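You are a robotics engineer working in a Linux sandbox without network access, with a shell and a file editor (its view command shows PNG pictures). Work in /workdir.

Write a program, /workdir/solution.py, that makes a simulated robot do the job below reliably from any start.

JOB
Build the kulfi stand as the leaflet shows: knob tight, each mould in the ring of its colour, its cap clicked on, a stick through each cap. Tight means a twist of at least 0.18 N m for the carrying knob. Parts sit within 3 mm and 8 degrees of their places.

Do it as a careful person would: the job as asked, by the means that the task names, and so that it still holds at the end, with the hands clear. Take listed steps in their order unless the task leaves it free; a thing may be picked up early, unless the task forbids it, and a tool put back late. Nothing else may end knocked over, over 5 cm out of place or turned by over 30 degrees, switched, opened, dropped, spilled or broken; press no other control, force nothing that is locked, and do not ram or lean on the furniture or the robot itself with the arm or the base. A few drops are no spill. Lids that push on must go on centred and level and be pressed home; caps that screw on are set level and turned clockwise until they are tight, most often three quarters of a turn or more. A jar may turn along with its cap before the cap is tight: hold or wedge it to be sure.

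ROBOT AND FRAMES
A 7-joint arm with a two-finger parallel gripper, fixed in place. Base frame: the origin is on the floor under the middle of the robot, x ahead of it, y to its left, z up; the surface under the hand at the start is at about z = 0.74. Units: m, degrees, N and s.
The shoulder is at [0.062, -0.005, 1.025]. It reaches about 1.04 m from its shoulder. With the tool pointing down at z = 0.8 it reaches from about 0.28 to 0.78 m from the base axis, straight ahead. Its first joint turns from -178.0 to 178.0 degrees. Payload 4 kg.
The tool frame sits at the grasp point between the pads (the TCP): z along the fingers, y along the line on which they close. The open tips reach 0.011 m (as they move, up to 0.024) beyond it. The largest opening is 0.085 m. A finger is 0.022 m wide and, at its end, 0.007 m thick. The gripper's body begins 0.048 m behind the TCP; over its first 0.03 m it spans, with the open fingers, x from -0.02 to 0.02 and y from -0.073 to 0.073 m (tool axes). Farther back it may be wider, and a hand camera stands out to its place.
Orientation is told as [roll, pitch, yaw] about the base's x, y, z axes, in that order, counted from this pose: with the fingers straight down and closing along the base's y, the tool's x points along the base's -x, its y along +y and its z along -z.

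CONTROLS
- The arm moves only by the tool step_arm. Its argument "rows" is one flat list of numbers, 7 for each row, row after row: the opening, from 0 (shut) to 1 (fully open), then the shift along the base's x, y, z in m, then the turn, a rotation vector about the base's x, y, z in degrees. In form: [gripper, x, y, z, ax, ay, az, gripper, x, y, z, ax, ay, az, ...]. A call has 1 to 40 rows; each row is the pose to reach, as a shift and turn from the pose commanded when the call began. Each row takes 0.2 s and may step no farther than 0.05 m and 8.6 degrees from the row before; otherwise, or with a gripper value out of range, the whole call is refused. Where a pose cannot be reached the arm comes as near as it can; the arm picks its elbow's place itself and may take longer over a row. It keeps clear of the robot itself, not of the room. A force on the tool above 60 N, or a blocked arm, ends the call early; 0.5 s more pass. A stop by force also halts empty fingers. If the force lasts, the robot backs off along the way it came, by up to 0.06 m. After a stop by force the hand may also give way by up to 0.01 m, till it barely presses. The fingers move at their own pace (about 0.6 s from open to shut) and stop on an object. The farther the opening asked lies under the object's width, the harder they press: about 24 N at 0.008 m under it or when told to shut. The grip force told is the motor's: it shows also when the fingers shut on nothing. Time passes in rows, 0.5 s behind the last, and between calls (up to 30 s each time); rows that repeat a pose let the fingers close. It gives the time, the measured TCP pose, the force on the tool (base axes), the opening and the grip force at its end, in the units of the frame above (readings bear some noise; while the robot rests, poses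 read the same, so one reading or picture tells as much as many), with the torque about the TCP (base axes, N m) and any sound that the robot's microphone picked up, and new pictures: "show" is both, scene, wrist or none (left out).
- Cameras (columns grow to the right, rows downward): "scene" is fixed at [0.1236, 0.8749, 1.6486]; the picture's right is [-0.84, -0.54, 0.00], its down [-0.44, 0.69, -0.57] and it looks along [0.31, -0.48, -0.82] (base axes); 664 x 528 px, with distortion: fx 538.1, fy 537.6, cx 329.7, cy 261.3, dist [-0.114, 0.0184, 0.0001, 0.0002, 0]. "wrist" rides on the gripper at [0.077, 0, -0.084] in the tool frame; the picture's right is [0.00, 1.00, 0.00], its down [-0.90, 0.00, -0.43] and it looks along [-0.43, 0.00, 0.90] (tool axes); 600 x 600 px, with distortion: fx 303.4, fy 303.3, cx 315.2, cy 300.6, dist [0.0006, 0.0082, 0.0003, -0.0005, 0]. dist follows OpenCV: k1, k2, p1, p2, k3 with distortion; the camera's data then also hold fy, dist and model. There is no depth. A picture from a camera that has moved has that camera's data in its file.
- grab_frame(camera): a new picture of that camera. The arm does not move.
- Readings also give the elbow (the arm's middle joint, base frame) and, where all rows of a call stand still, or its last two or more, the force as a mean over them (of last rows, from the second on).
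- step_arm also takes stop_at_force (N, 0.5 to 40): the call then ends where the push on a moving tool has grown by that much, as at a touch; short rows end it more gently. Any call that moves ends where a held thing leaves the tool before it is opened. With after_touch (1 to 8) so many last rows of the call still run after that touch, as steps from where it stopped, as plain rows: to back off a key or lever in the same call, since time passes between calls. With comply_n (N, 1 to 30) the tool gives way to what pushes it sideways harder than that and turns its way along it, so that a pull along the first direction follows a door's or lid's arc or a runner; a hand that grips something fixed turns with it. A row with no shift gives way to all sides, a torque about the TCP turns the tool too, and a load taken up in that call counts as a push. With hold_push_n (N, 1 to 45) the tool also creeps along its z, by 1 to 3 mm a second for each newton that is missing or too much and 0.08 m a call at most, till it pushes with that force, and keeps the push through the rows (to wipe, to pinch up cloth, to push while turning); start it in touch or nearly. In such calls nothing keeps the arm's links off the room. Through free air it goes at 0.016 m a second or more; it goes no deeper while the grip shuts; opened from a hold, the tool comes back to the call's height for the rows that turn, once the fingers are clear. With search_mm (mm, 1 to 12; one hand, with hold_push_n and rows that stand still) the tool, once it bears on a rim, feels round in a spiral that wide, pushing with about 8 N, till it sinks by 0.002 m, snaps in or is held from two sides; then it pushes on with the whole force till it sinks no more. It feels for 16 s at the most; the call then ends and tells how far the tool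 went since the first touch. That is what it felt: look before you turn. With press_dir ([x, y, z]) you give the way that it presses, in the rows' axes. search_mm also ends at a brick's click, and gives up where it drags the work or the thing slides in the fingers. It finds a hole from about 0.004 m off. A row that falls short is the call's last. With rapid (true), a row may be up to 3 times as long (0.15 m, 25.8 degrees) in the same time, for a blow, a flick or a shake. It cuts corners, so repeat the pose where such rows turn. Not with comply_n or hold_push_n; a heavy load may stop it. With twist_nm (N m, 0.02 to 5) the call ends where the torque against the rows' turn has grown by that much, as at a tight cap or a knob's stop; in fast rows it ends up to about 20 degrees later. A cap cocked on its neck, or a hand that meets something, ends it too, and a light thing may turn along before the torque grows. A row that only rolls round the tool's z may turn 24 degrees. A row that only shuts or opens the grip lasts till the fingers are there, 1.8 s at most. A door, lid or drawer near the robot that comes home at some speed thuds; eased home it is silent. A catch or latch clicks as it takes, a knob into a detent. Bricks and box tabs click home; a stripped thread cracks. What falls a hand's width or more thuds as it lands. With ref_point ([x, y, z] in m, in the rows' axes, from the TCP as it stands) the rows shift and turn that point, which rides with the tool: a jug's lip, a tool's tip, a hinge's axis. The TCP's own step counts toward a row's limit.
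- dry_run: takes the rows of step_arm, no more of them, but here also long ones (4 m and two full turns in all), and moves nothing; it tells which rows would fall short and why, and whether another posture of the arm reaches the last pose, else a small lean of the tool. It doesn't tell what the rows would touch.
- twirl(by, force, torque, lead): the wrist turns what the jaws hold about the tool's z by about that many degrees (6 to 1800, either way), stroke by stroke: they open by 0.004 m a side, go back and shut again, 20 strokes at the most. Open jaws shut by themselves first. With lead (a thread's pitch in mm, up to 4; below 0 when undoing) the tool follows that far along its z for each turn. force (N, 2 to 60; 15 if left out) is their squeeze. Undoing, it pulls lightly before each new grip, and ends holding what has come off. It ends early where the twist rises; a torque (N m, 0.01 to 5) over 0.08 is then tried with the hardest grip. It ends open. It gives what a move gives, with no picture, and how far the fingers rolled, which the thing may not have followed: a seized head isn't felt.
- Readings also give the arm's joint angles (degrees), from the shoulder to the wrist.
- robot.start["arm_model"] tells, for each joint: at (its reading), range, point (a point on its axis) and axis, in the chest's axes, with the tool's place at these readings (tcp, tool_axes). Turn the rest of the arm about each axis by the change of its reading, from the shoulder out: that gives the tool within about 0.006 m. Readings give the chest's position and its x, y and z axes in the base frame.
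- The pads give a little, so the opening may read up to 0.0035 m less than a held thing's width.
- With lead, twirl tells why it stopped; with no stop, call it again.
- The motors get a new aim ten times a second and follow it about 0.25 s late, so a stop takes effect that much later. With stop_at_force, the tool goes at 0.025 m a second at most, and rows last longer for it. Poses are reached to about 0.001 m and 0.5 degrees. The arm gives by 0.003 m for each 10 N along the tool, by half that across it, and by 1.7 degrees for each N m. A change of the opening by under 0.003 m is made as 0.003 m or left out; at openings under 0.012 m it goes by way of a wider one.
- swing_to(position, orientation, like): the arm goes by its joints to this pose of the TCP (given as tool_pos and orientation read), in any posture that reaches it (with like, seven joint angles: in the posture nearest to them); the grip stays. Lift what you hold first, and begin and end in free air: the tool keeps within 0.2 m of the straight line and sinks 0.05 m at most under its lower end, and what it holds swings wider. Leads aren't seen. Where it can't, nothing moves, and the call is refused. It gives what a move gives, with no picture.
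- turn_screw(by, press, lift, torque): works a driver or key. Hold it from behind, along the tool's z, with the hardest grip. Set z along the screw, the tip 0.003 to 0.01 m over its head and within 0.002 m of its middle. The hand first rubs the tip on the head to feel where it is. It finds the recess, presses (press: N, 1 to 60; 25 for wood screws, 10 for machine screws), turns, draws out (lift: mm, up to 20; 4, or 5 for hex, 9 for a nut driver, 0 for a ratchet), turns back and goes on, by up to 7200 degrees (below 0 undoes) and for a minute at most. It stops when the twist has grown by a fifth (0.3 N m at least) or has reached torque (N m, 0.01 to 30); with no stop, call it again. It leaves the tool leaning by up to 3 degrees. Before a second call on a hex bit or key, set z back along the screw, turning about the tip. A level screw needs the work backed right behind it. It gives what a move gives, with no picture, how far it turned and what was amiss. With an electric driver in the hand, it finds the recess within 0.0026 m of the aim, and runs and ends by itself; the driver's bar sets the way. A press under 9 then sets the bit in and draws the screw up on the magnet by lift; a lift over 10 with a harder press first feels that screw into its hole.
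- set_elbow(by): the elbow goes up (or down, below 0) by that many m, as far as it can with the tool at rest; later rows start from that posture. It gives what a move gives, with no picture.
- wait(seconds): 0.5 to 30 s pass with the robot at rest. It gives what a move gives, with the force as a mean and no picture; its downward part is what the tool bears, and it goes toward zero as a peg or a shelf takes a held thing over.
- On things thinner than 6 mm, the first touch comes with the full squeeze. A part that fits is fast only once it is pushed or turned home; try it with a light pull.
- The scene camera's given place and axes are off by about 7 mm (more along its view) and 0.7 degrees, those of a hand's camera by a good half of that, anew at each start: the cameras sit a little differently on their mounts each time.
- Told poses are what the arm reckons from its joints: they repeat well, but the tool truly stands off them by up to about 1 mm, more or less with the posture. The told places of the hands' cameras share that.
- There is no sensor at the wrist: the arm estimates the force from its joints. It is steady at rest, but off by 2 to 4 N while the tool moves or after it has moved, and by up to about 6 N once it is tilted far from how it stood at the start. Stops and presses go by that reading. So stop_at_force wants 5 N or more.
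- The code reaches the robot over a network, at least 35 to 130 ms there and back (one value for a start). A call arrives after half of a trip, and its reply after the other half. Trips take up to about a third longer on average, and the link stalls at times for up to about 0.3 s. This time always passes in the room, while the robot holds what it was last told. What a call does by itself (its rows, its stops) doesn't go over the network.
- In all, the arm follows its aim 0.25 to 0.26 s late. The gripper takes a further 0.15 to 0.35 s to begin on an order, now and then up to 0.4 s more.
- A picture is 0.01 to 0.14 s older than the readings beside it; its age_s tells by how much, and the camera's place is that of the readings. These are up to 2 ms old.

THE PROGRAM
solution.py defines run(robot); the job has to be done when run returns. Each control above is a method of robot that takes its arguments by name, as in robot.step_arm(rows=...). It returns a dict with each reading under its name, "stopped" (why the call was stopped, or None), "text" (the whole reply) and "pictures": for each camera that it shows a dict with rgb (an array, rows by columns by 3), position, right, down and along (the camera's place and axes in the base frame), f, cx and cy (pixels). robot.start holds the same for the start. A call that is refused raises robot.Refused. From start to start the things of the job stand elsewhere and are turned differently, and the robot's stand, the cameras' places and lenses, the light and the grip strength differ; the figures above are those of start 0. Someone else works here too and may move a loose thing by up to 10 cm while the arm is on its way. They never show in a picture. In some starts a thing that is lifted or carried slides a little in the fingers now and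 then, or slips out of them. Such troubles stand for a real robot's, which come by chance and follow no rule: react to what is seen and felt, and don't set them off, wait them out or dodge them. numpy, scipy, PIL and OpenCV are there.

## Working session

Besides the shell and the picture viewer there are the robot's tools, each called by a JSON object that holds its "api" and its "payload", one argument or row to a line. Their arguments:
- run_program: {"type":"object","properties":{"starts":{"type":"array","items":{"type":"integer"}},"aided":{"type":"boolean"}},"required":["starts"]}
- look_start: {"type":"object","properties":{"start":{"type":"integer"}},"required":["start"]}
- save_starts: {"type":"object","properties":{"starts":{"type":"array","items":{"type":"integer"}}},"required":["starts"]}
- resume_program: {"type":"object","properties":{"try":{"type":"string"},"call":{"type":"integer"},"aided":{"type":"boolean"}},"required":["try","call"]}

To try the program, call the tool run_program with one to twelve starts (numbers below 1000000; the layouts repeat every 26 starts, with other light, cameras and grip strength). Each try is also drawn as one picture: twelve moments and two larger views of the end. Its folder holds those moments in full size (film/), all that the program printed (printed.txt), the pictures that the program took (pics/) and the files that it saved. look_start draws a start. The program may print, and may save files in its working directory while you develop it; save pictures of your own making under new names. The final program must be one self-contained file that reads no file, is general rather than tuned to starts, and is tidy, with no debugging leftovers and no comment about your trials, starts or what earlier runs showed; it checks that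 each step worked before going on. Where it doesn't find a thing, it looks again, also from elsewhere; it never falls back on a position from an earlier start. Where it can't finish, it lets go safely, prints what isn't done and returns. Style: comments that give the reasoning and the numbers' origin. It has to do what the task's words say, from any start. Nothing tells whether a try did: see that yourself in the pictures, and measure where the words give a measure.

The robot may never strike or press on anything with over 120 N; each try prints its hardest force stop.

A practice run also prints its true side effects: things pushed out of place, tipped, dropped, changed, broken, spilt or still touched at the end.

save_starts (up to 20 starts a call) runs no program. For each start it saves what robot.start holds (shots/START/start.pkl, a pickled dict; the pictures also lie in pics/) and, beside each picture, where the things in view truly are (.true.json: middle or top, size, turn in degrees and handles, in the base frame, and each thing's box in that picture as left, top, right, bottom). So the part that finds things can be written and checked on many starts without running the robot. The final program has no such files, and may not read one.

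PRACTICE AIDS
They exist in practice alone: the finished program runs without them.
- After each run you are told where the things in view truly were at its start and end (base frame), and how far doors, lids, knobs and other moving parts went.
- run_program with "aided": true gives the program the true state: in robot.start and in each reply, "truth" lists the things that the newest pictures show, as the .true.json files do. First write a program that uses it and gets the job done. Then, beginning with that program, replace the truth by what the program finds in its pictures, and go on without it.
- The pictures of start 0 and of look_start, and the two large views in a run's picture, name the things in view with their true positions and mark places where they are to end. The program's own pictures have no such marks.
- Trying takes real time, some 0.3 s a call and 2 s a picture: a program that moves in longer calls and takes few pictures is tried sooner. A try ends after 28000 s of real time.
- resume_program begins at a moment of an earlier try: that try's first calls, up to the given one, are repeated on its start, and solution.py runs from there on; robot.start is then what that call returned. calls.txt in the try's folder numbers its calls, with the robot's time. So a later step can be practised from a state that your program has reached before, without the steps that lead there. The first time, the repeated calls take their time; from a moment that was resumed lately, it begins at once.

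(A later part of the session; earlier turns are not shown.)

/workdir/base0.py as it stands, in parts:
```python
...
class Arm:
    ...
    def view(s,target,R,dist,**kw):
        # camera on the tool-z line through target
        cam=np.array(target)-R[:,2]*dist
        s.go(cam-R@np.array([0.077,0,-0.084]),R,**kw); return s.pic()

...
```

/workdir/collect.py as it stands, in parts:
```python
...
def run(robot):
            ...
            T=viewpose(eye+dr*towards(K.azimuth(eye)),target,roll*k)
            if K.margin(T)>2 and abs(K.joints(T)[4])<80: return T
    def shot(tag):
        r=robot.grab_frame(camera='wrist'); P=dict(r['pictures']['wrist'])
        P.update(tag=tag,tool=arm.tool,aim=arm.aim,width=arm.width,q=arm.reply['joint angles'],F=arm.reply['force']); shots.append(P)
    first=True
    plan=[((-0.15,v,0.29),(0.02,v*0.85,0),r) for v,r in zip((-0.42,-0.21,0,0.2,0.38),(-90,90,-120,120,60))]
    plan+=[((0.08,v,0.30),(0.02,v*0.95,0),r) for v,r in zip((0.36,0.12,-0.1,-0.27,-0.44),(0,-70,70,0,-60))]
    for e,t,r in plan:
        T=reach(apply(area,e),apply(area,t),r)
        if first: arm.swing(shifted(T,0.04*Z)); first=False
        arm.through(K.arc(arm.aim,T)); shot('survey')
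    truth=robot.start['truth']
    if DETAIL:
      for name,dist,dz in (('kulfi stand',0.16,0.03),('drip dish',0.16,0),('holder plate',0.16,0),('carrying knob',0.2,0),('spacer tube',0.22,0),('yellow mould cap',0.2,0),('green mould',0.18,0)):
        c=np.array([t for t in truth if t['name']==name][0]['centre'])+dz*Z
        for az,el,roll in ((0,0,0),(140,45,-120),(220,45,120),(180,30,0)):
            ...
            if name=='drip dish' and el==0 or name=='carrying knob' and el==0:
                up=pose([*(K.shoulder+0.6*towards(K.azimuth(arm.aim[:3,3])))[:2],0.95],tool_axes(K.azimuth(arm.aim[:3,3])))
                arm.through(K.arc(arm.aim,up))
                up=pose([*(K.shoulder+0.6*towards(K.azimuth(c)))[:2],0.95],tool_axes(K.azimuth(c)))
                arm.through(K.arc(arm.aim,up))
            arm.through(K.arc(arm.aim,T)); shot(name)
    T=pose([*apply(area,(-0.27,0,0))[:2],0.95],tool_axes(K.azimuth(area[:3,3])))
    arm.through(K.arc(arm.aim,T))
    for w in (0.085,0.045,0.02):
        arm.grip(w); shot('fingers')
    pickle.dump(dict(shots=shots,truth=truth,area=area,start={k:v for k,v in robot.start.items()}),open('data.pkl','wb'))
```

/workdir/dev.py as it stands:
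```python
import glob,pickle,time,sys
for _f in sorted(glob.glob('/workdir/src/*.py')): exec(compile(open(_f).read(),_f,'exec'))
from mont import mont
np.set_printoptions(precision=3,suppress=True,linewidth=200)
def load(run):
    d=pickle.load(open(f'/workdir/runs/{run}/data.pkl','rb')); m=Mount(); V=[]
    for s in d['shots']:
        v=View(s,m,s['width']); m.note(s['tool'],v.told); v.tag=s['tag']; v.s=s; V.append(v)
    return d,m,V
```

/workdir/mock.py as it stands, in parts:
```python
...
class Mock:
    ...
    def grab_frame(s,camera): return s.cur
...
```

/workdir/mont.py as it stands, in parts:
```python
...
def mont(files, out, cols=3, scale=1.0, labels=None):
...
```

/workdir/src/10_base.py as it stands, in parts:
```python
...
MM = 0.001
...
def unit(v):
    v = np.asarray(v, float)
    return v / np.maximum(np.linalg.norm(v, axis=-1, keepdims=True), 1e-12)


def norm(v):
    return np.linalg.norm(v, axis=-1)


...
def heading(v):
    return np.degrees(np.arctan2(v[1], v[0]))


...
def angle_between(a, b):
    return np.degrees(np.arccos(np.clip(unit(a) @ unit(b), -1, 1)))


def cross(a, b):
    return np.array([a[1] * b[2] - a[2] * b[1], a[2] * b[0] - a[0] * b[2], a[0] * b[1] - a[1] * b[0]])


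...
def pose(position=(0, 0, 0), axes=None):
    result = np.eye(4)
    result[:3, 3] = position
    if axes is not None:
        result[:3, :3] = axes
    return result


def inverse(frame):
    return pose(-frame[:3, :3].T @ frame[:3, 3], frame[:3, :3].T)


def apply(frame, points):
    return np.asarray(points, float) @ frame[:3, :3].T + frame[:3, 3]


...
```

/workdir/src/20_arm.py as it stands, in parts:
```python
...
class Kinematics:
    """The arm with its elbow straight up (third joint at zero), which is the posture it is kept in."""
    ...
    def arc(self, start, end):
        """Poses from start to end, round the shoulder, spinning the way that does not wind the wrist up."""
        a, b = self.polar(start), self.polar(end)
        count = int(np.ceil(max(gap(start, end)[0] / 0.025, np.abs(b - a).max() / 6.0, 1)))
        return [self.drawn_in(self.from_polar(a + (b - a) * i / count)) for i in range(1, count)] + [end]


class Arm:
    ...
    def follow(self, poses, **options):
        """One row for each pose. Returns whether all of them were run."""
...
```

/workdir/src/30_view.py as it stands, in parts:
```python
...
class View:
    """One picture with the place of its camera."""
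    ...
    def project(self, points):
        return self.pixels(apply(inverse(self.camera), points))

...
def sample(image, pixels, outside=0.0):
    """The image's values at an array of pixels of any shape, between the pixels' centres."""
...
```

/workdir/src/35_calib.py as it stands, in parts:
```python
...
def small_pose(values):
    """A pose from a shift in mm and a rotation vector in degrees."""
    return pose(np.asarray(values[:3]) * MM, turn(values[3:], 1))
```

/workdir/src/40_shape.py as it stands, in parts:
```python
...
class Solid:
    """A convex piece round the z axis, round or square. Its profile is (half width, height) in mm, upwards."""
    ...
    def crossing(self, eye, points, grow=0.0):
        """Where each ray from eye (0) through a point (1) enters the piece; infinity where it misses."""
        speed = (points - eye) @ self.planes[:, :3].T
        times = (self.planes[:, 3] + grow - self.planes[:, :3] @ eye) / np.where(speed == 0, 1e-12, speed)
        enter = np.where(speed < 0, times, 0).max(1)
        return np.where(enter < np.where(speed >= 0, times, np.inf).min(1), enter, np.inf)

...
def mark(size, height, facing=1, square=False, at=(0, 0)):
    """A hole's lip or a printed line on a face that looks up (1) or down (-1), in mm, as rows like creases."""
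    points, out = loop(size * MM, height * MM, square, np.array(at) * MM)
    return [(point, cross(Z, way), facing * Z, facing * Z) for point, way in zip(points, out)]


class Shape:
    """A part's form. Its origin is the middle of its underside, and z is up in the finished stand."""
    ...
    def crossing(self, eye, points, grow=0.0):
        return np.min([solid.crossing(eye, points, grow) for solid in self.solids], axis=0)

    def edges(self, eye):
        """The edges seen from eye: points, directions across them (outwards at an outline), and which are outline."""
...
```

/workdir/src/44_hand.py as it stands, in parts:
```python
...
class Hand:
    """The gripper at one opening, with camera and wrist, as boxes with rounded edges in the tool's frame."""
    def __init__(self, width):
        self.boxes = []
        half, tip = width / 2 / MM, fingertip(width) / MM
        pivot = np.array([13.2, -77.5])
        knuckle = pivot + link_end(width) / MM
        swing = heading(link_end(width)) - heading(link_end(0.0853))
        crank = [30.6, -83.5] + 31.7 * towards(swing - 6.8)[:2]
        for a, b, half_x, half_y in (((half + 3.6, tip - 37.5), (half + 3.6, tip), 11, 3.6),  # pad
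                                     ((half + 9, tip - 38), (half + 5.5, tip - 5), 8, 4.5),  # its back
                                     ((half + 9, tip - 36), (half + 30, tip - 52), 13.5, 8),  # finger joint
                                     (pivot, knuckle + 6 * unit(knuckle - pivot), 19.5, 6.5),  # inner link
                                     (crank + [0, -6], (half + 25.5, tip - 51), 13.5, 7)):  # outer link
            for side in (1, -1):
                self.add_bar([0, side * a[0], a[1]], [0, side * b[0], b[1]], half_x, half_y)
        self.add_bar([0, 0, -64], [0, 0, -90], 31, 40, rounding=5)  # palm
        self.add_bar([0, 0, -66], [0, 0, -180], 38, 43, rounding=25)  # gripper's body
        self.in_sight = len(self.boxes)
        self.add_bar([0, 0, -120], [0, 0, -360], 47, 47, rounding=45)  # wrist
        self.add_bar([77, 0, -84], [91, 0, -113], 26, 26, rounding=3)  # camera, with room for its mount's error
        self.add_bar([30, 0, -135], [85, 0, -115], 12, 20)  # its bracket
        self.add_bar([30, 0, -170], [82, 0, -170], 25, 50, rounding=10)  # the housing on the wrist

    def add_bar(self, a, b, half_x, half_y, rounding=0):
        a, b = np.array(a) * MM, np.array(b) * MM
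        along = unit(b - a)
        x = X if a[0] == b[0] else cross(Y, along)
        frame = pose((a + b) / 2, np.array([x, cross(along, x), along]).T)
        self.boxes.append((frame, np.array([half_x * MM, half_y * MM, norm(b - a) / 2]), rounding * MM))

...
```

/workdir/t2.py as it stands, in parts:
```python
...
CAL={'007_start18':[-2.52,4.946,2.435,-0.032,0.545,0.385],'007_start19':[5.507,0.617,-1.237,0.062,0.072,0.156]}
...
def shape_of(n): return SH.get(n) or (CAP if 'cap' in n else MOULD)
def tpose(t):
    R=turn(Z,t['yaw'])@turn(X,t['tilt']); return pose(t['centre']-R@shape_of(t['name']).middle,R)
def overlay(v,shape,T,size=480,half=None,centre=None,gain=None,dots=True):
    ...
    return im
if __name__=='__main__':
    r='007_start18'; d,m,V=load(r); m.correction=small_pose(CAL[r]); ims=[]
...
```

View /workdir/v/a.png

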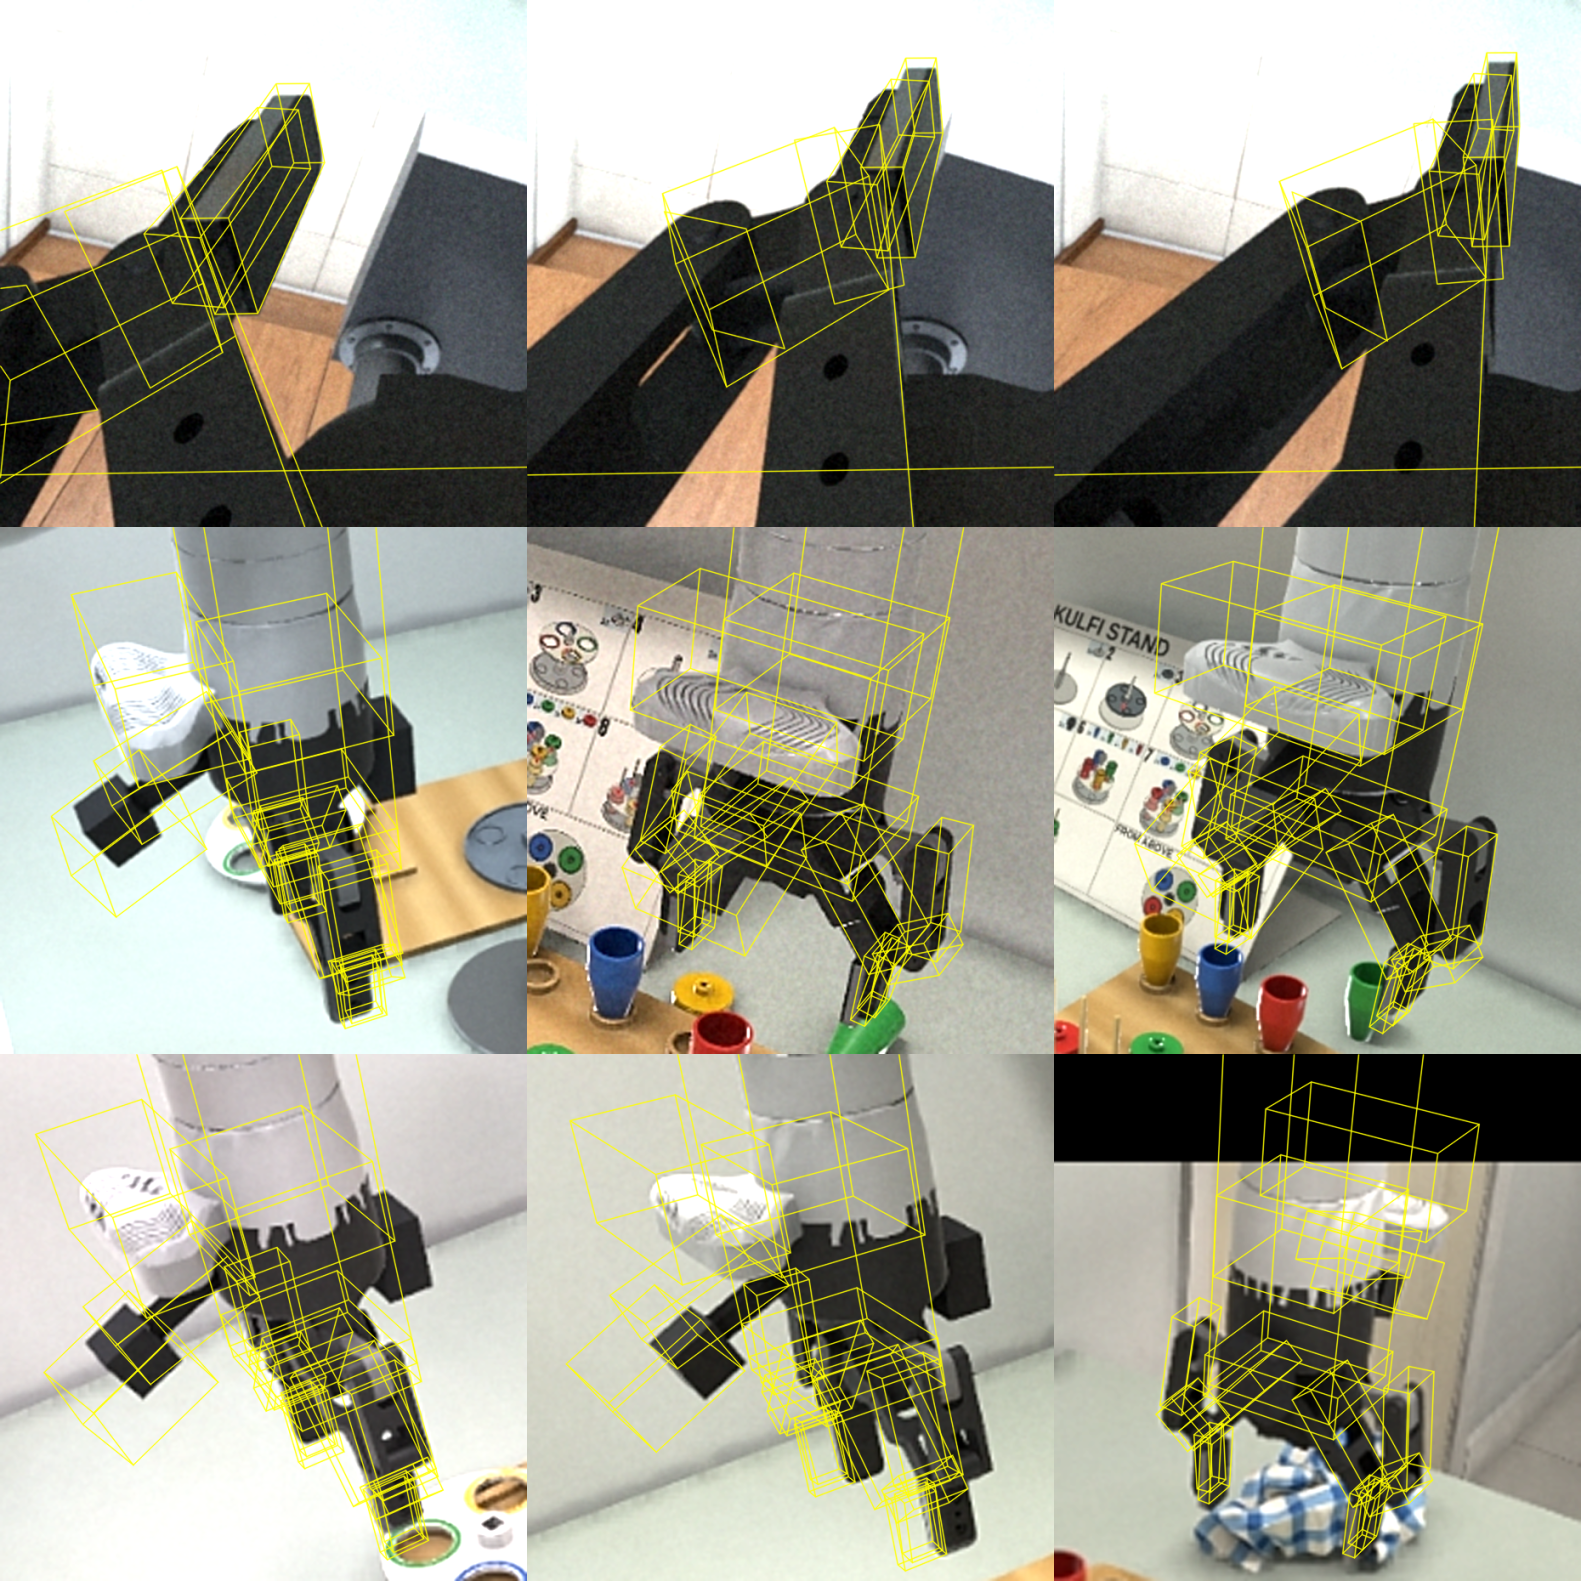

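```bash
cd /workdir; python3 - <<'E'
s=open('src/44_hand.py').read()
a=s.index("        self.add_bar([0, 0, -64]"); b=s.index("    def add_bar")
s=s[:a]+'''        self.fingers = len(self.boxes)
        self.add_bar([0, 0, -64], [0, 0, -90], 31, 40, rounding=5)  # palm
        self.add_bar([0, 0, -66], [0, 0, -180], 38, 43, rounding=25)  # gripper's body
        self.add_bar([0, 0, -120], [0, 0, -360], 47, 47, rounding=45)  # wrist
        self.add_bar([77, 0, -83], [91, 0, -112], 18, 18, rounding=4)  # camera, with room for its mount's error
        self.add_bar([30, 0, -122], [85, 0, -100], 9, 12)  # its bracket
        self.add_bar([30, 0, -157], [82, 0, -157], 24, 50, rounding=12)  # housing above the camera
        self.add_bar([-30, 0, -127], [-63, 0, -127], 22, 20)  # plug opposite

'''+s[b:]
open('src/44_hand.py','w').write(s)
E
cat > src/50_fit.py <<'E'
# ---------------------------------------------------------------- fitting shapes to pictures

class Part:
    def __init__(self, name, shape, paint=None, frame=None):
        self.name, self.shape, self.paint, self.pose = name, shape, paint, frame

    @property
    def middle(self):
        return apply(self.pose, self.shape.middle)

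    @property
    def tilt(self):
        return angle_between(self.pose[:3, 2], Z)

    def at(self, frame):
        return Part(self.name, self.shape, self.paint, frame)


def cached(make):
    """Keeps a map that is made from a view with that view."""
    def lookup(view, *arguments):
        key = (make.__name__, *arguments)
        if key not in view.maps:
            view.maps[key] = make(view, *arguments)
        return view.maps[key]
    return lookup


@cached
def smooth(view):
    return cv2.GaussianBlur(view.rgb.astype(np.float32), (0, 0), 0.6)


@cached
def open_sight(view):
    """1 where the picture is not covered by the hand."""
    free = np.zeros(view.rgb.shape[:2], np.uint8)
    free[1:-1, 1:-1] = 1
    if view.mount is not None:
        free[500:] = 0  # the palm
        hand = Hand(view.width)
        for corners in hand.corners()[:hand.fingers]:
            local = apply(inverse(view.mount.true), corners)
            pixels = local[:, :2] / np.maximum(local[:, 2:], 5 * MM) * view.focal + view.centre
            cv2.fillConvexPoly(free, cv2.convexHull(pixels.astype(np.int32)), 0)
    return cv2.erode(free, np.ones((7, 7), np.uint8))


def in_sight(view, points, blockers=()):
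    """Which points the view shows, past the hand and past the given parts."""
    seen = sample(open_sight(view), view.project(points)) > 0
    eye, middle = view.eye, points.mean(0)
    spread = norm(points - middle).max()
    for other in blockers:
        share = np.clip((other.middle - eye) @ (middle - eye) / norm(middle - eye) ** 2, 0, 1)
        if seen.any() and norm(eye + share * (middle - eye) - other.middle) < spread + other.shape.bound:
            back = inverse(other.pose)
            seen &= other.shape.crossing(apply(back, eye), apply(back, points), 0.5 * MM) > 0.985
    return seen


class Match:
    """A part's edges in one view, each paired with the picture's best edge within reach pixels across it."""

    def __init__(self, part, view, reach, blockers=(), by_paint=False):
        self.view = view
        local, across, outline = part.shape.edges(apply(inverse(part.pose), view.eye))
        self.expected = len(local)
        seen = in_sight(view, apply(part.pose, local), blockers)
        if by_paint:
            seen &= outline
        local, across, self.outline = local[seen], across[seen], outline[seen]
        self.local, self.pixels = local, view.project(apply(part.pose, local))
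        along = np.cross(across, local - apply(inverse(part.pose), view.eye))
        tangents = unit(view.project(apply(part.pose, local + 1e-4 * unit(along))) - self.pixels)
        self.normals = tangents[:, ::-1] * [1, -1]
        outwards = view.project(apply(part.pose, local + 1e-4 * across)) - self.pixels
        self.normals *= np.sign((outwards * self.normals).sum(1))[:, None]

        steps = np.arange(-reach - 1, reach + 1.1, 0.5)
        spots = (self.pixels[:, None, None] + steps[None, :, None, None] * self.normals[:, None, None]
                 + np.array([-1.2, 0, 1.2])[None, None, :, None] * tangents[:, None, None])
        if by_paint:
            profile = 100 * sample(paint_map(view, part.paint), spots).mean(2)
            slope = np.maximum(profile[:, :-2] - profile[:, 2:], 0)
        else:
            profile = sample(smooth(view), spots).mean(2)
            slope = norm(profile[:, 2:] - profile[:, :-2])
        before, peak, after = slope[:, :-2], slope[:, 1:-1], slope[:, 2:]
        merit = np.sqrt(peak) * np.exp(-(steps[2:-2] / reach) ** 2) * (peak >= before) * (peak > after)
        best = np.arange(len(local)), merit.argmax(1)
        bend = np.minimum(before - 2 * peak + after, -1e-6)
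        self.offsets = steps[2:-2][best[1]] + np.clip(0.25 * (before - after) / bend, -0.5, 0.5)[best]
        # Grain makes slopes of about 3 grey levels a pixel; from 10 on an edge counts fully.
        self.weights = np.clip((peak[best] - 3) / 7, 0, 1) * (merit[best] > 0)

    def misses(self, frame):
        """In pixels, were the part at that pose."""
        moved = self.view.project(apply(frame, self.local)) - self.pixels
        return np.nan_to_num((moved * self.normals).sum(1) - self.offsets)

    def trust(self, frame, reach):
        """Weights for the misses: edges are good to 0.3 px, but a view counts as 25 separate edges at most."""
        weights = self.weights / (1 + (self.misses(frame) / (0.35 * reach)) ** 2) ** 2
        return np.sqrt(weights / max(1, weights.sum() / 25)) / 0.3

    def support(self):
        return self.weights * np.exp(-0.5 * (self.offsets / 0.8) ** 2)


def gauss_newton(misses, weights, values, rounds=3):
    """Reweighted least squares on values that are scaled to be about 1 off at most. Also gives their covariance."""
    for _ in range(rounds):
        here, scale = misses(values), weights(values)
        slopes = np.array([misses(values + 1e-3 * step) - here for step in np.eye(len(values))]) * scale / 1e-3
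        covariance = np.linalg.inv(slopes @ slopes.T + np.eye(len(values)))
        values = values - covariance @ (slopes @ (here * scale) + values)
    return values, covariance


class Fit:
    """Moves a part until its edges lie on those of the views.

    spread: how far off it may be, in mm along and degrees about the axes (the base's, if none are given).
    The first of the reaches goes by the part's colour alone, if coarse is set and it has one.
    """

    def __init__(self, part, views, spread, reaches=(4, 2, 1.5), blockers=(), axes=None, pivot=None, coarse=0):
        anchor = pose(part.middle if pivot is None else pivot, axes)
        rest = inverse(anchor) @ part.pose
        spread, values = np.array(spread, float), np.zeros(6)

        def moved(x):
            return anchor @ small_pose(x * spread) @ rest

        for stage, reach in enumerate(reaches):
            matches = [Match(part, view, reach, blockers, stage < coarse) for view in views]
            values, covariance = gauss_newton(
                lambda x: np.concatenate([m.misses(moved(x)) for m in matches]),
                lambda x: np.concatenate([m.trust(moved(x), reach) for m in matches]), values, 2)
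            part = part.at(moved(values))
        self.part, self.pose, self.change = part, part.pose, values * spread
        self.error = np.sqrt(np.diag(covariance)) * spread
        self.matches = [Match(part, view, 2, blockers) for view in views]
        support = np.concatenate([m.support() for m in self.matches])
        self.seen = sum(len(m.local) / max(m.expected, 1) for m in self.matches)  # in whole views
        self.support = support.sum() / (len(support) + 3)
E
cat > t4.py <<'E'
from t2 import *
def dims(builder,p0,names,items,spread,cal=False):
    # items: (pose, views, blockers); joint fit of dims
    p=np.array(p0,float)
    for it in range(5):
        S=builder(*p); alt=[builder(*(p+1e-4*e)) for e in np.eye(len(p))]
        rows=[];res=[]
        for k,I in enumerate(items):
            f=Fit(Part('',S,None,I[0]),I[1],spread,(3,2) if it==0 else (2,),I[2]); I[0]=f.pose
            for M in f.matches:
                if len(M.local)==0: continue
                v=M.view; eye=apply(inverse(f.pose),v.eye); w=M.trust(f.pose,4 if it<2 else 2); r=M.misses(f.pose)
                J=np.zeros((len(r),len(p)+6*len(items)))
                for j,A in enumerate(alt):
                    l=A.edges(eye)[0]; dd,ii=cKDTree(l).query(M.local); q=np.where(dd[:,None]<1e-6,l[ii],M.local)
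                    J[:,j]=((v.project(apply(f.pose,q))-M.pixels)*M.normals).sum(1)/1e-4
                an=pose(f.part.middle)
                for j in range(6): J[:,len(p)+6*k+j]=(M.misses(an@small_pose(np.eye(6)[j]*1e-3*spread[j])@inverse(an)@f.pose)-r)/1e-3
                rows.append(J*w[:,None]); res.append(r*w)
        J=np.vstack(rows); r=np.concatenate(res); C=np.linalg.inv(J.T@J+np.eye(J.shape[1])*0.3)
        p-=(C@J.T@r)[:len(p)]
    print(' '.join(f'{n}={x:.2f}({s:.2f})' for n,x,s in zip(names.split(),p,np.sqrt(np.diag(C)))),'sup %.2f'%f.support)
    for I in items: print('    ',I[0][:3,3]*1e3,heading(I[0][:,0]).round(1),I[0][:3,2])
    return builder(*p)
D={}
for r in CAL:
    d,m,V=load(r); m.correction=small_pose(CAL[r]); D[r]=(d,V[:30] if '19' in r else V[:38])
def items(*names,far=0.3):
    out=[]
    for d,V in D.values():
        P=[Part(t['name'],shape_of(t['name']),None,tpose(t)) for t in d['truth'] if t['tilt'] in(0,180)]
        for p in P:
            if any(p.name.endswith(n) for n in names):
                vs=[v for v in V if norm(v.eye-p.middle)<far and in_sight(v,p.middle[None])[0]]
                if len(vs)>2: out.append([p.pose,vs,[o for o in P if o is not p]])
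    return out
if __name__=='__main__':
  sp=(3,3,3,.1,.1,3)
  dims(lambda R,h,a,ha,b,hb,c,hc,t,ht:Shape([Solid((R,0),(R,h)),Solid((a,h),(a,ha),square=True),Solid((b,ha),(b,hb),square=True),Solid((c,hb),(c,hc)),Solid((t,hc),(t,ht))]),[80,8,9,58,6,76,5,119,4,133],'R h a ha b hb c hc t ht',items('stand'),sp)
  dims(lambda R,h,a,ha,b,o,r1,r2:Shape([Solid((R,0),(R,h)),Solid((a,h),(a,ha))],[mark(b,ha,square=True)]+[mark(s,h,at=np.array(at)*o/RING_OFFSET) for at in RING_PLACES for s in(r1,r2)]),[80,4,12,19,6.5,36,22.2,27.2],'R h a ha b o r1 r2',items('plate'),(3,3,3,1,1,3))
  dims(lambda R,h,a,ha,b,o,r1:Shape([Solid((R,0),(R,h)),Solid((a,3),(a,ha),square=True)],[mark(b,ha,square=True)]+[mark(r1,h,at=np.array(at)*o/RING_OFFSET) for at in RING_PLACES]),[73,5,13,18,9.5,36,14.2],'R h a ha b o r1',items('dish'),sp)
  dims(lambda R,h,b:Shape([Solid((R,0),(R,h))],[mark(b,h)]),[9,43,5.5],'R h b',items('tube'),sp)
  dims(lambda R,h,a,ha,b:Shape([Solid((R,0),(R,h)),Solid((a,h),(a,ha))],[mark(b,0,-1)]),[10.1,14,16.6,32,4.3],'R h a ha b',items('knob'),sp)
  dims(lambda R,h,a,ha,b:Shape([Solid((R,0),(R,h)),Solid((a,h),(a,ha))],[mark(b,ha)]),[23.9,12,7,20,3.5],'R h a ha b',items('cap'),sp)
  dims(lambda R,h,a,a2,ha,b:Shape([Solid((R,0),(a,h),(a2,ha))],[mark(b,ha)]),[11.1,44,20.1,20.4,72,18.1],'R h a a2 ha b',items('mould'),sp)
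E
time python3 t4.py
```

```text
R=79.41(0.05) h=9.63(0.35) a=8.92(0.03) ha=59.77(0.36) b=6.00(0.03) hb=76.57(0.34) c=4.94(0.02) hc=119.86(0.33) t=4.03(0.04) ht=133.79(0.33) sup 0.70
     [565.129 267.622 738.216] 175.5 [-0.003 -0.001  1.   ]
     [582.621 304.369 737.495] -95.2 [-0.002 -0.001  1.   ]
R=79.72(0.03) h=5.04(0.15) a=12.77(0.05) ha=18.60(0.17) b=6.49(0.05) o=36.00(0.01) r1=22.49(0.02) r2=26.83(0.02) sup 0.91
     [501.366 567.206 757.852] -85.6 [0.001 0.002 1.   ]
     [508.818 614.616 757.3  ] -24.1 [0.005 0.001 1.   ]
R=73.32(0.03) h=3.13(0.19) a=13.66(0.04) ha=15.86(0.18) b=9.69(0.04) o=36.11(0.03) r1=14.13(0.02) sup 0.68
     [704.785 462.377 750.127] -90.3 [-0.003 -0.008  1.   ]
     [707.087 514.931 750.47 ] -91.1 [-0.012  0.001  1.   ]
R=8.40(0.02) h=44.44(0.46) b=5.83(0.02) sup 0.78
     [497.669  83.388 748.532] 150.8 [0.    0.003 1.   ]
     [497.716  63.803 747.828] 48.5 [ 0.001 -0.007  1.   ]
R=9.47(0.05) h=15.01(0.34) a=16.47(0.02) ha=31.41(0.32) b=4.76(0.04) sup 0.77
     [487.004 -21.614 746.283] 16.5 [-0.006  0.007  1.   ]
     [ 547.663 -171.449  770.36 ] 151.1 [-0.    -0.001 -1.   ]
R=23.66(0.02) h=10.48(0.12) a=7.09(0.02) ha=17.12(0.12) b=3.14(0.02) sup 0.83
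     [629.449 106.991 752.262] -94.5 [-0.001 -0.001  1.   ]
     [783.429 -17.403 740.783] 93.3 [-0.001  0.002  1.   ]
     [592.598  -3.332 751.098] 61.7 [-0.005 -0.     1.   ]
     [578.588 161.435 750.44 ] 37.1 [-0.001  0.002  1.   ]
R=10.72(0.14) h=44.21(0.58) a=20.53(0.03) a2=20.35(0.02) ha=71.92(0.55) b=17.55(0.02) sup 0.87
     [715.054 -33.589 749.542] -90.0 [-0.006  0.003  1.   ]
     [714.897 106.494 748.913] -89.7 [-0.003  0.001  1.   ]
     [714.855  36.315 749.431] -89.5 [-0.003  0.005  1.   ]
     [714.328  87.077 748.831] -90.1 [ 0.001 -0.     1.   ]
real	0m7.247s
user	0m9.600s
sys	0m0.322s
```

```bash
cd /workdir; cat > src/42_parts.py <<'E'
# The parts' sizes in mm were measured by fitting these models to close pictures from several sides.
RING_OFFSET = 36.0  # the rings' middles lie this far along both sides of the square post
RING_PLACES = [(RING_OFFSET * x, RING_OFFSET * y) for x, y in ((1, 1), (1, -1), (-1, -1), (-1, 1))]
STAND = Shape([Solid((79, 0), (79.8, 1), (79.8, 7), (79, 8)), Solid((8.95, 8), (8.95, 58), square=True),
               Solid((6, 58), (6, 75), square=True), Solid((4.95, 75), (4.95, 118.5)), Solid((4, 118.5), (4, 132.5))])
DISH = Shape([Solid((73.1, 0), (73.1, 5)), Solid((13.7, 3), (13.7, 18), square=True)],
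             [mark(9.65, 18, square=True)] + [mark(14.1, 5, at=at) for at in RING_PLACES])
PLATE = Shape([Solid((79.8, 0), (79.8, 5)), Solid((12.8, 5), (12.8, 18.8))],
              [mark(6.5, 18.8, square=True)] + [mark(size, 5, at=at) for at in RING_PLACES for size in (22.5, 26.85)])
SPACER = Shape([Solid((8.2, 0), (8.8, 0.6), (8.8, 42.4), (8.2, 43))], [mark(5.7, 43), mark(5.7, 0, -1)])
KNOB = Shape([Solid((9.5, 0), (9.5, 14)), Solid((15, 14), (16.5, 15.5), (16.5, 30.5), (15, 32))], [mark(4.6, 0, -1)])
MOULD = Shape([Solid((10.8, 0), (20.5, 44), (20.5, 71), (19.7, 72))], [mark(17.8, 72)])
CAP = Shape([Solid((23.8, 0), (23.8, 11.8), (22.8, 13)), Solid((7.1, 13), (7.1, 19.7))], [mark(3.2, 19)])
STICK = Shape([Solid((2, 0), (3, 1), (3, 124), (2, 125))])
E
cat > t5.py <<'E'
from t4 import *
d,V=D['007_start19']; m=V[0].mount
W=[View(s,m,s['width']) for s in pickle.load(open('runs/005_start19/shots.pkl','rb'))]
D['007_start19']=(d,V+W)
if __name__=='__main__':
  ims=[]
  for n,ks in (('spacer tube',(8,9)),('carrying knob',(10,11)),('yellow mould cap',(12,13)),('green mould',(15,)),('bamboo stick',(8,))):
    t=[t for t in d['truth'] if t['name']==n][-1]; p=Part(n,shape_of(n),None,tpose(t))
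    f=Fit(p,[v for v in V+W if norm(v.eye-p.middle)<0.3],(3,3,3,.3,.3,.01)); print(n,f.pose[:3,3],f.change,f.support)
    ims+=[overlay(W[k],p.shape,f.pose) for k in ks]
  mont(ims,'v/a.png',4)
E
python3 t5.py
```

```text
spacer tube [0.498 0.063 0.749] [-0.39   0.199 -0.515  0.101 -0.103 -0.   ] 0.6380055177221617
carrying knob [ 0.547 -0.171  0.772] [-0.446 -0.279 -0.28   0.015 -0.44  -0.   ] 0.650894448335785
yellow mould cap [ 0.671 -0.085  0.749] [-0.204  0.255 -0.869  0.539  0.335  0.   ] 0.580108959869074
green mould [ 0.802 -0.022  0.74 ] [-0.414  0.255 -0.341  0.096 -0.182 -0.   ] 0.7158846512526006
bamboo stick [0.53  0.052 0.749] [-0.023  0.043 -0.154 -0.122 -0.403  0.   ] 0.5417476433304035
```

View /workdir/v/a.png

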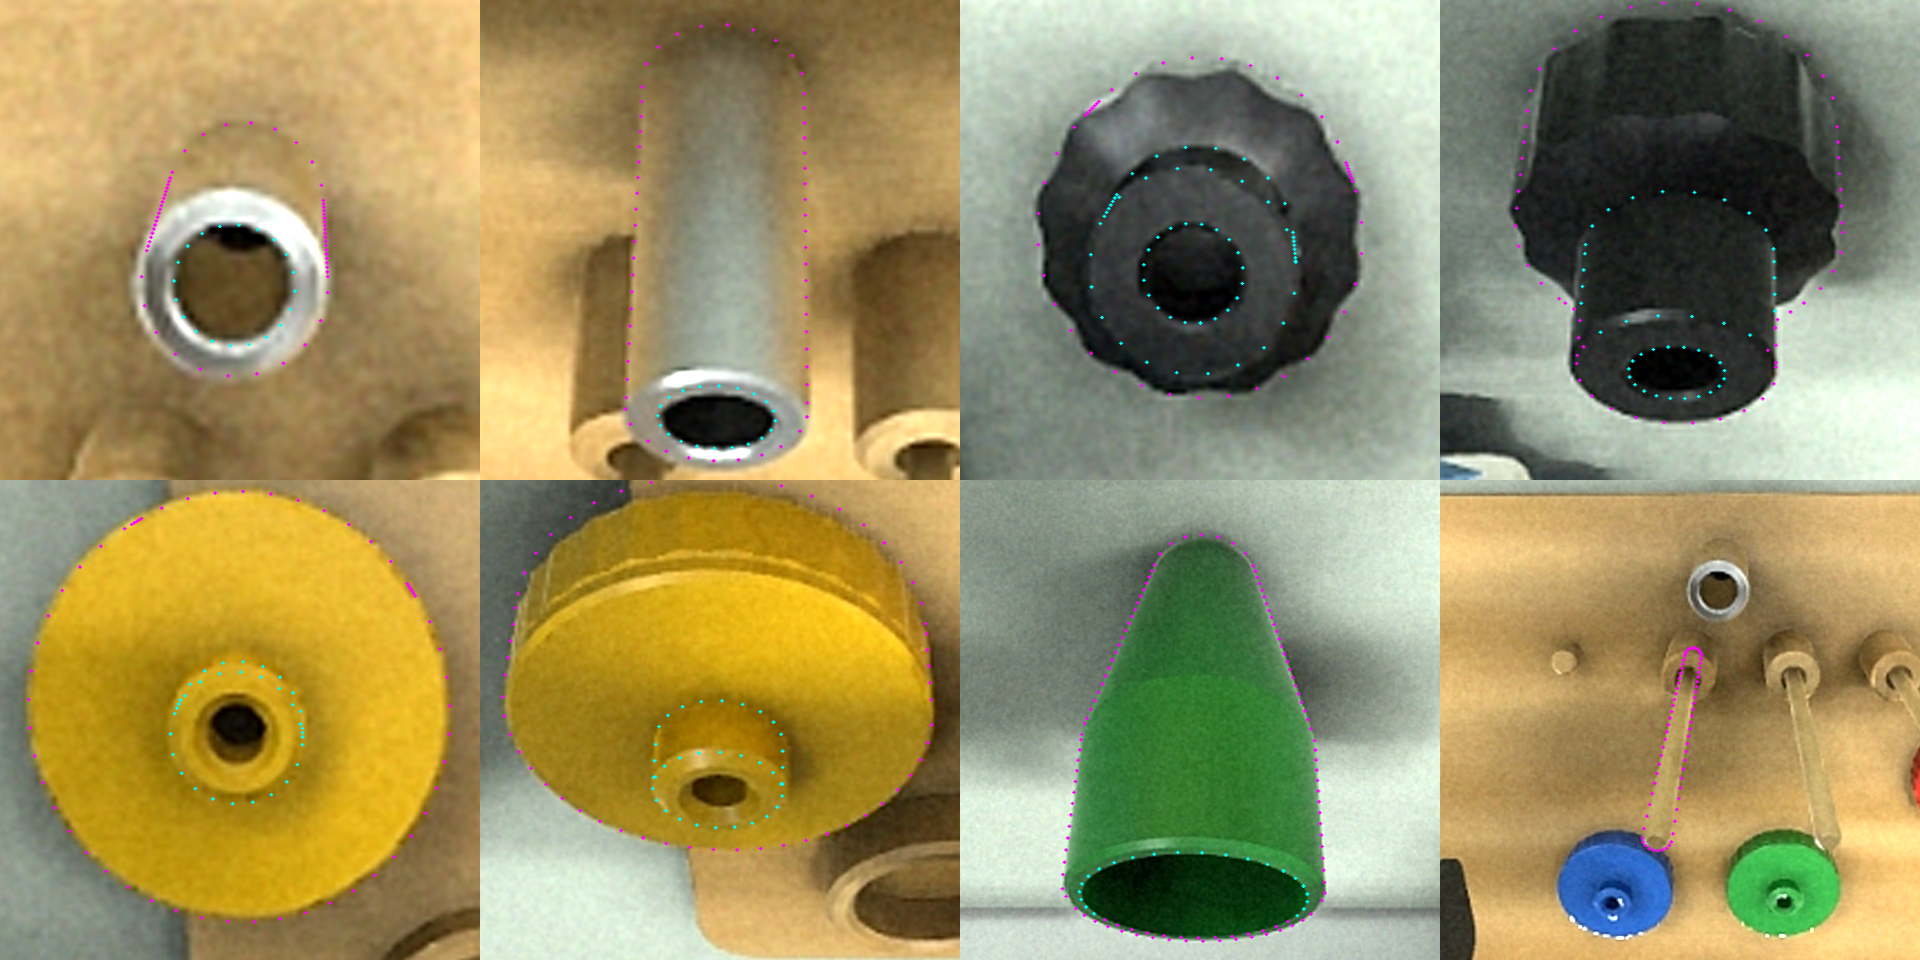

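```bash
cd /workdir; sed -i 's/^CAP = .*/CAP = Shape([Solid((23.3, 0), (23.8, 1), (23.8, 11), (22.8, 12)), Solid((7.1, 12), (7.1, 19.2))], [mark(3.15, 19)])/; s/^STICK = .*/STICK = Shape([Solid((2, 0), (2.8, 1), (2.8, 124), (2, 125))])/' src/42_parts.py
cat >> src/44_hand.py <<'E'

    def distances(self, points):
        """For each box, its distance from the nearest of the points; below zero if one is inside."""
        frames, halves, roundings = (np.array(column) for column in zip(*self.boxes))
        local = (points[None] - frames[:, None, :3, 3]) @ frames[:, :3, :3]
        over = np.abs(local) - (halves - roundings[:, None])[:, None]
        return (norm(np.maximum(over, 0)) + np.minimum(over.max(2), 0)).min(1) - roundings
E
cat > t6.py <<'E'
from t2 import *
r='007_start19'; d,m,V=load(r); m.correction=small_pose(CAL[r]); K=Kinematics(d['start'])
P=[Part(t['name'],shape_of(t['name']),None,tpose(t)) for t in d['truth']]
pts=np.vstack([apply(p.pose,p.shape.surface) for p in P if 'stick' in p.name]); H=Hand(0.085)
for k in range(22,35):
    M=[Match(p,V[k],2) for p in P if 'cap' in p.name]; s=np.concatenate([x.support() for x in M])
    dd=np.array([H.distances(apply(inverse(T),pts)) for T in K.arc(V[k-1].tool,V[k].tool)]).min(0)
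    print(k,'cap support %.2f'%(s.sum()/(len(s)+1)),'min dist to sticks on the way %.3f'%dd.min(),dd.argmin())
E
python3 t6.py
```

```text
22 cap support 0.43 min dist to sticks on the way 0.031 1
23 cap support 0.46 min dist to sticks on the way 0.051 4
24 cap support 0.58 min dist to sticks on the way 0.069 0
25 cap support 0.55 min dist to sticks on the way 0.145 5
26 cap support 0.48 min dist to sticks on the way 0.069 1
27 cap support 0.42 min dist to sticks on the way 0.069 0
28 cap support 0.51 min dist to sticks on the way 0.108 0
29 cap support 0.45 min dist to sticks on the way 0.093 1
30 cap support 0.62 min dist to sticks on the way 0.025 1
31 cap support 0.10 min dist to sticks on the way -0.004 2
32 cap support 0.16 min dist to sticks on the way -0.004 2
33 cap support 0.09 min dist to sticks on the way 0.074 5
34 cap support 0.17 min dist to sticks on the way 0.081 5
```

```bash
cd /workdir
python3 - <<'E'
s=open('collect.py').read()
a=s.index("    plan=["); b=s.index("    for e,t,r in plan")
s=s[:a]+'''    plan=[((-0.12,v,0.30),(0.05,t,0),r) for v,t,r in ((-0.46,-0.42,-60),(-0.26,-0.22,60),(-0.06,-0.04,-70),(0.14,0.12,75),(0.33,0.3,-60))]
    plan+=[((0.08,v,0.29),(0.01,t,0),r) for v,t,r in ((0.33,0.33,0),(0.1,0.1,-60),(-0.1,-0.12,60),(-0.28,-0.29,0),(-0.46,-0.44,-40))]
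'''+s[b:]
s=s.replace("""        r=robot.grab_frame(camera='wrist'); P=dict(r['pictures']['wrist'])
""","""        t0=arm.tool; arm.follow([arm.aim],show='wrist'); P=dict(arm.reply['pictures']['wrist']); P['t0']=t0
        if len(shots)<4:
            t1=arm.tool; arm.follow([arm.aim]*3); P['t2']=arm.tool; arm.reply=dict(arm.reply); P['t1']=t1
""").replace("for w in (0.085,0.045,0.02):","for w in (0.085,):")
open('collect.py','w').write(s)
E
(cat src/10_base.py src/20_arm.py src/30_view.py collect.py; echo "DETAIL=False") > solution.py;  python3 mock.py $(seq 0 25) | cut -c1-9 | tr '\n' ' '
```

```text
0 0.92491 1 0.92528 2 0.92526 3 0.92513 4 0.92541 5 0.92637 6 0.92540 7 0.92520 8 0.92522 9 0.92534 10 0.9252 11 0.9230 12 0.9251 13 0.9251 14 0.9259 15 0.9253 16 0.9251 17 0.9250 18 0.9247 19 0.9251 20 0.9251 21 0.9253 22 0.9253 23 0.9250 24 0.9251 25 0.9251 
```

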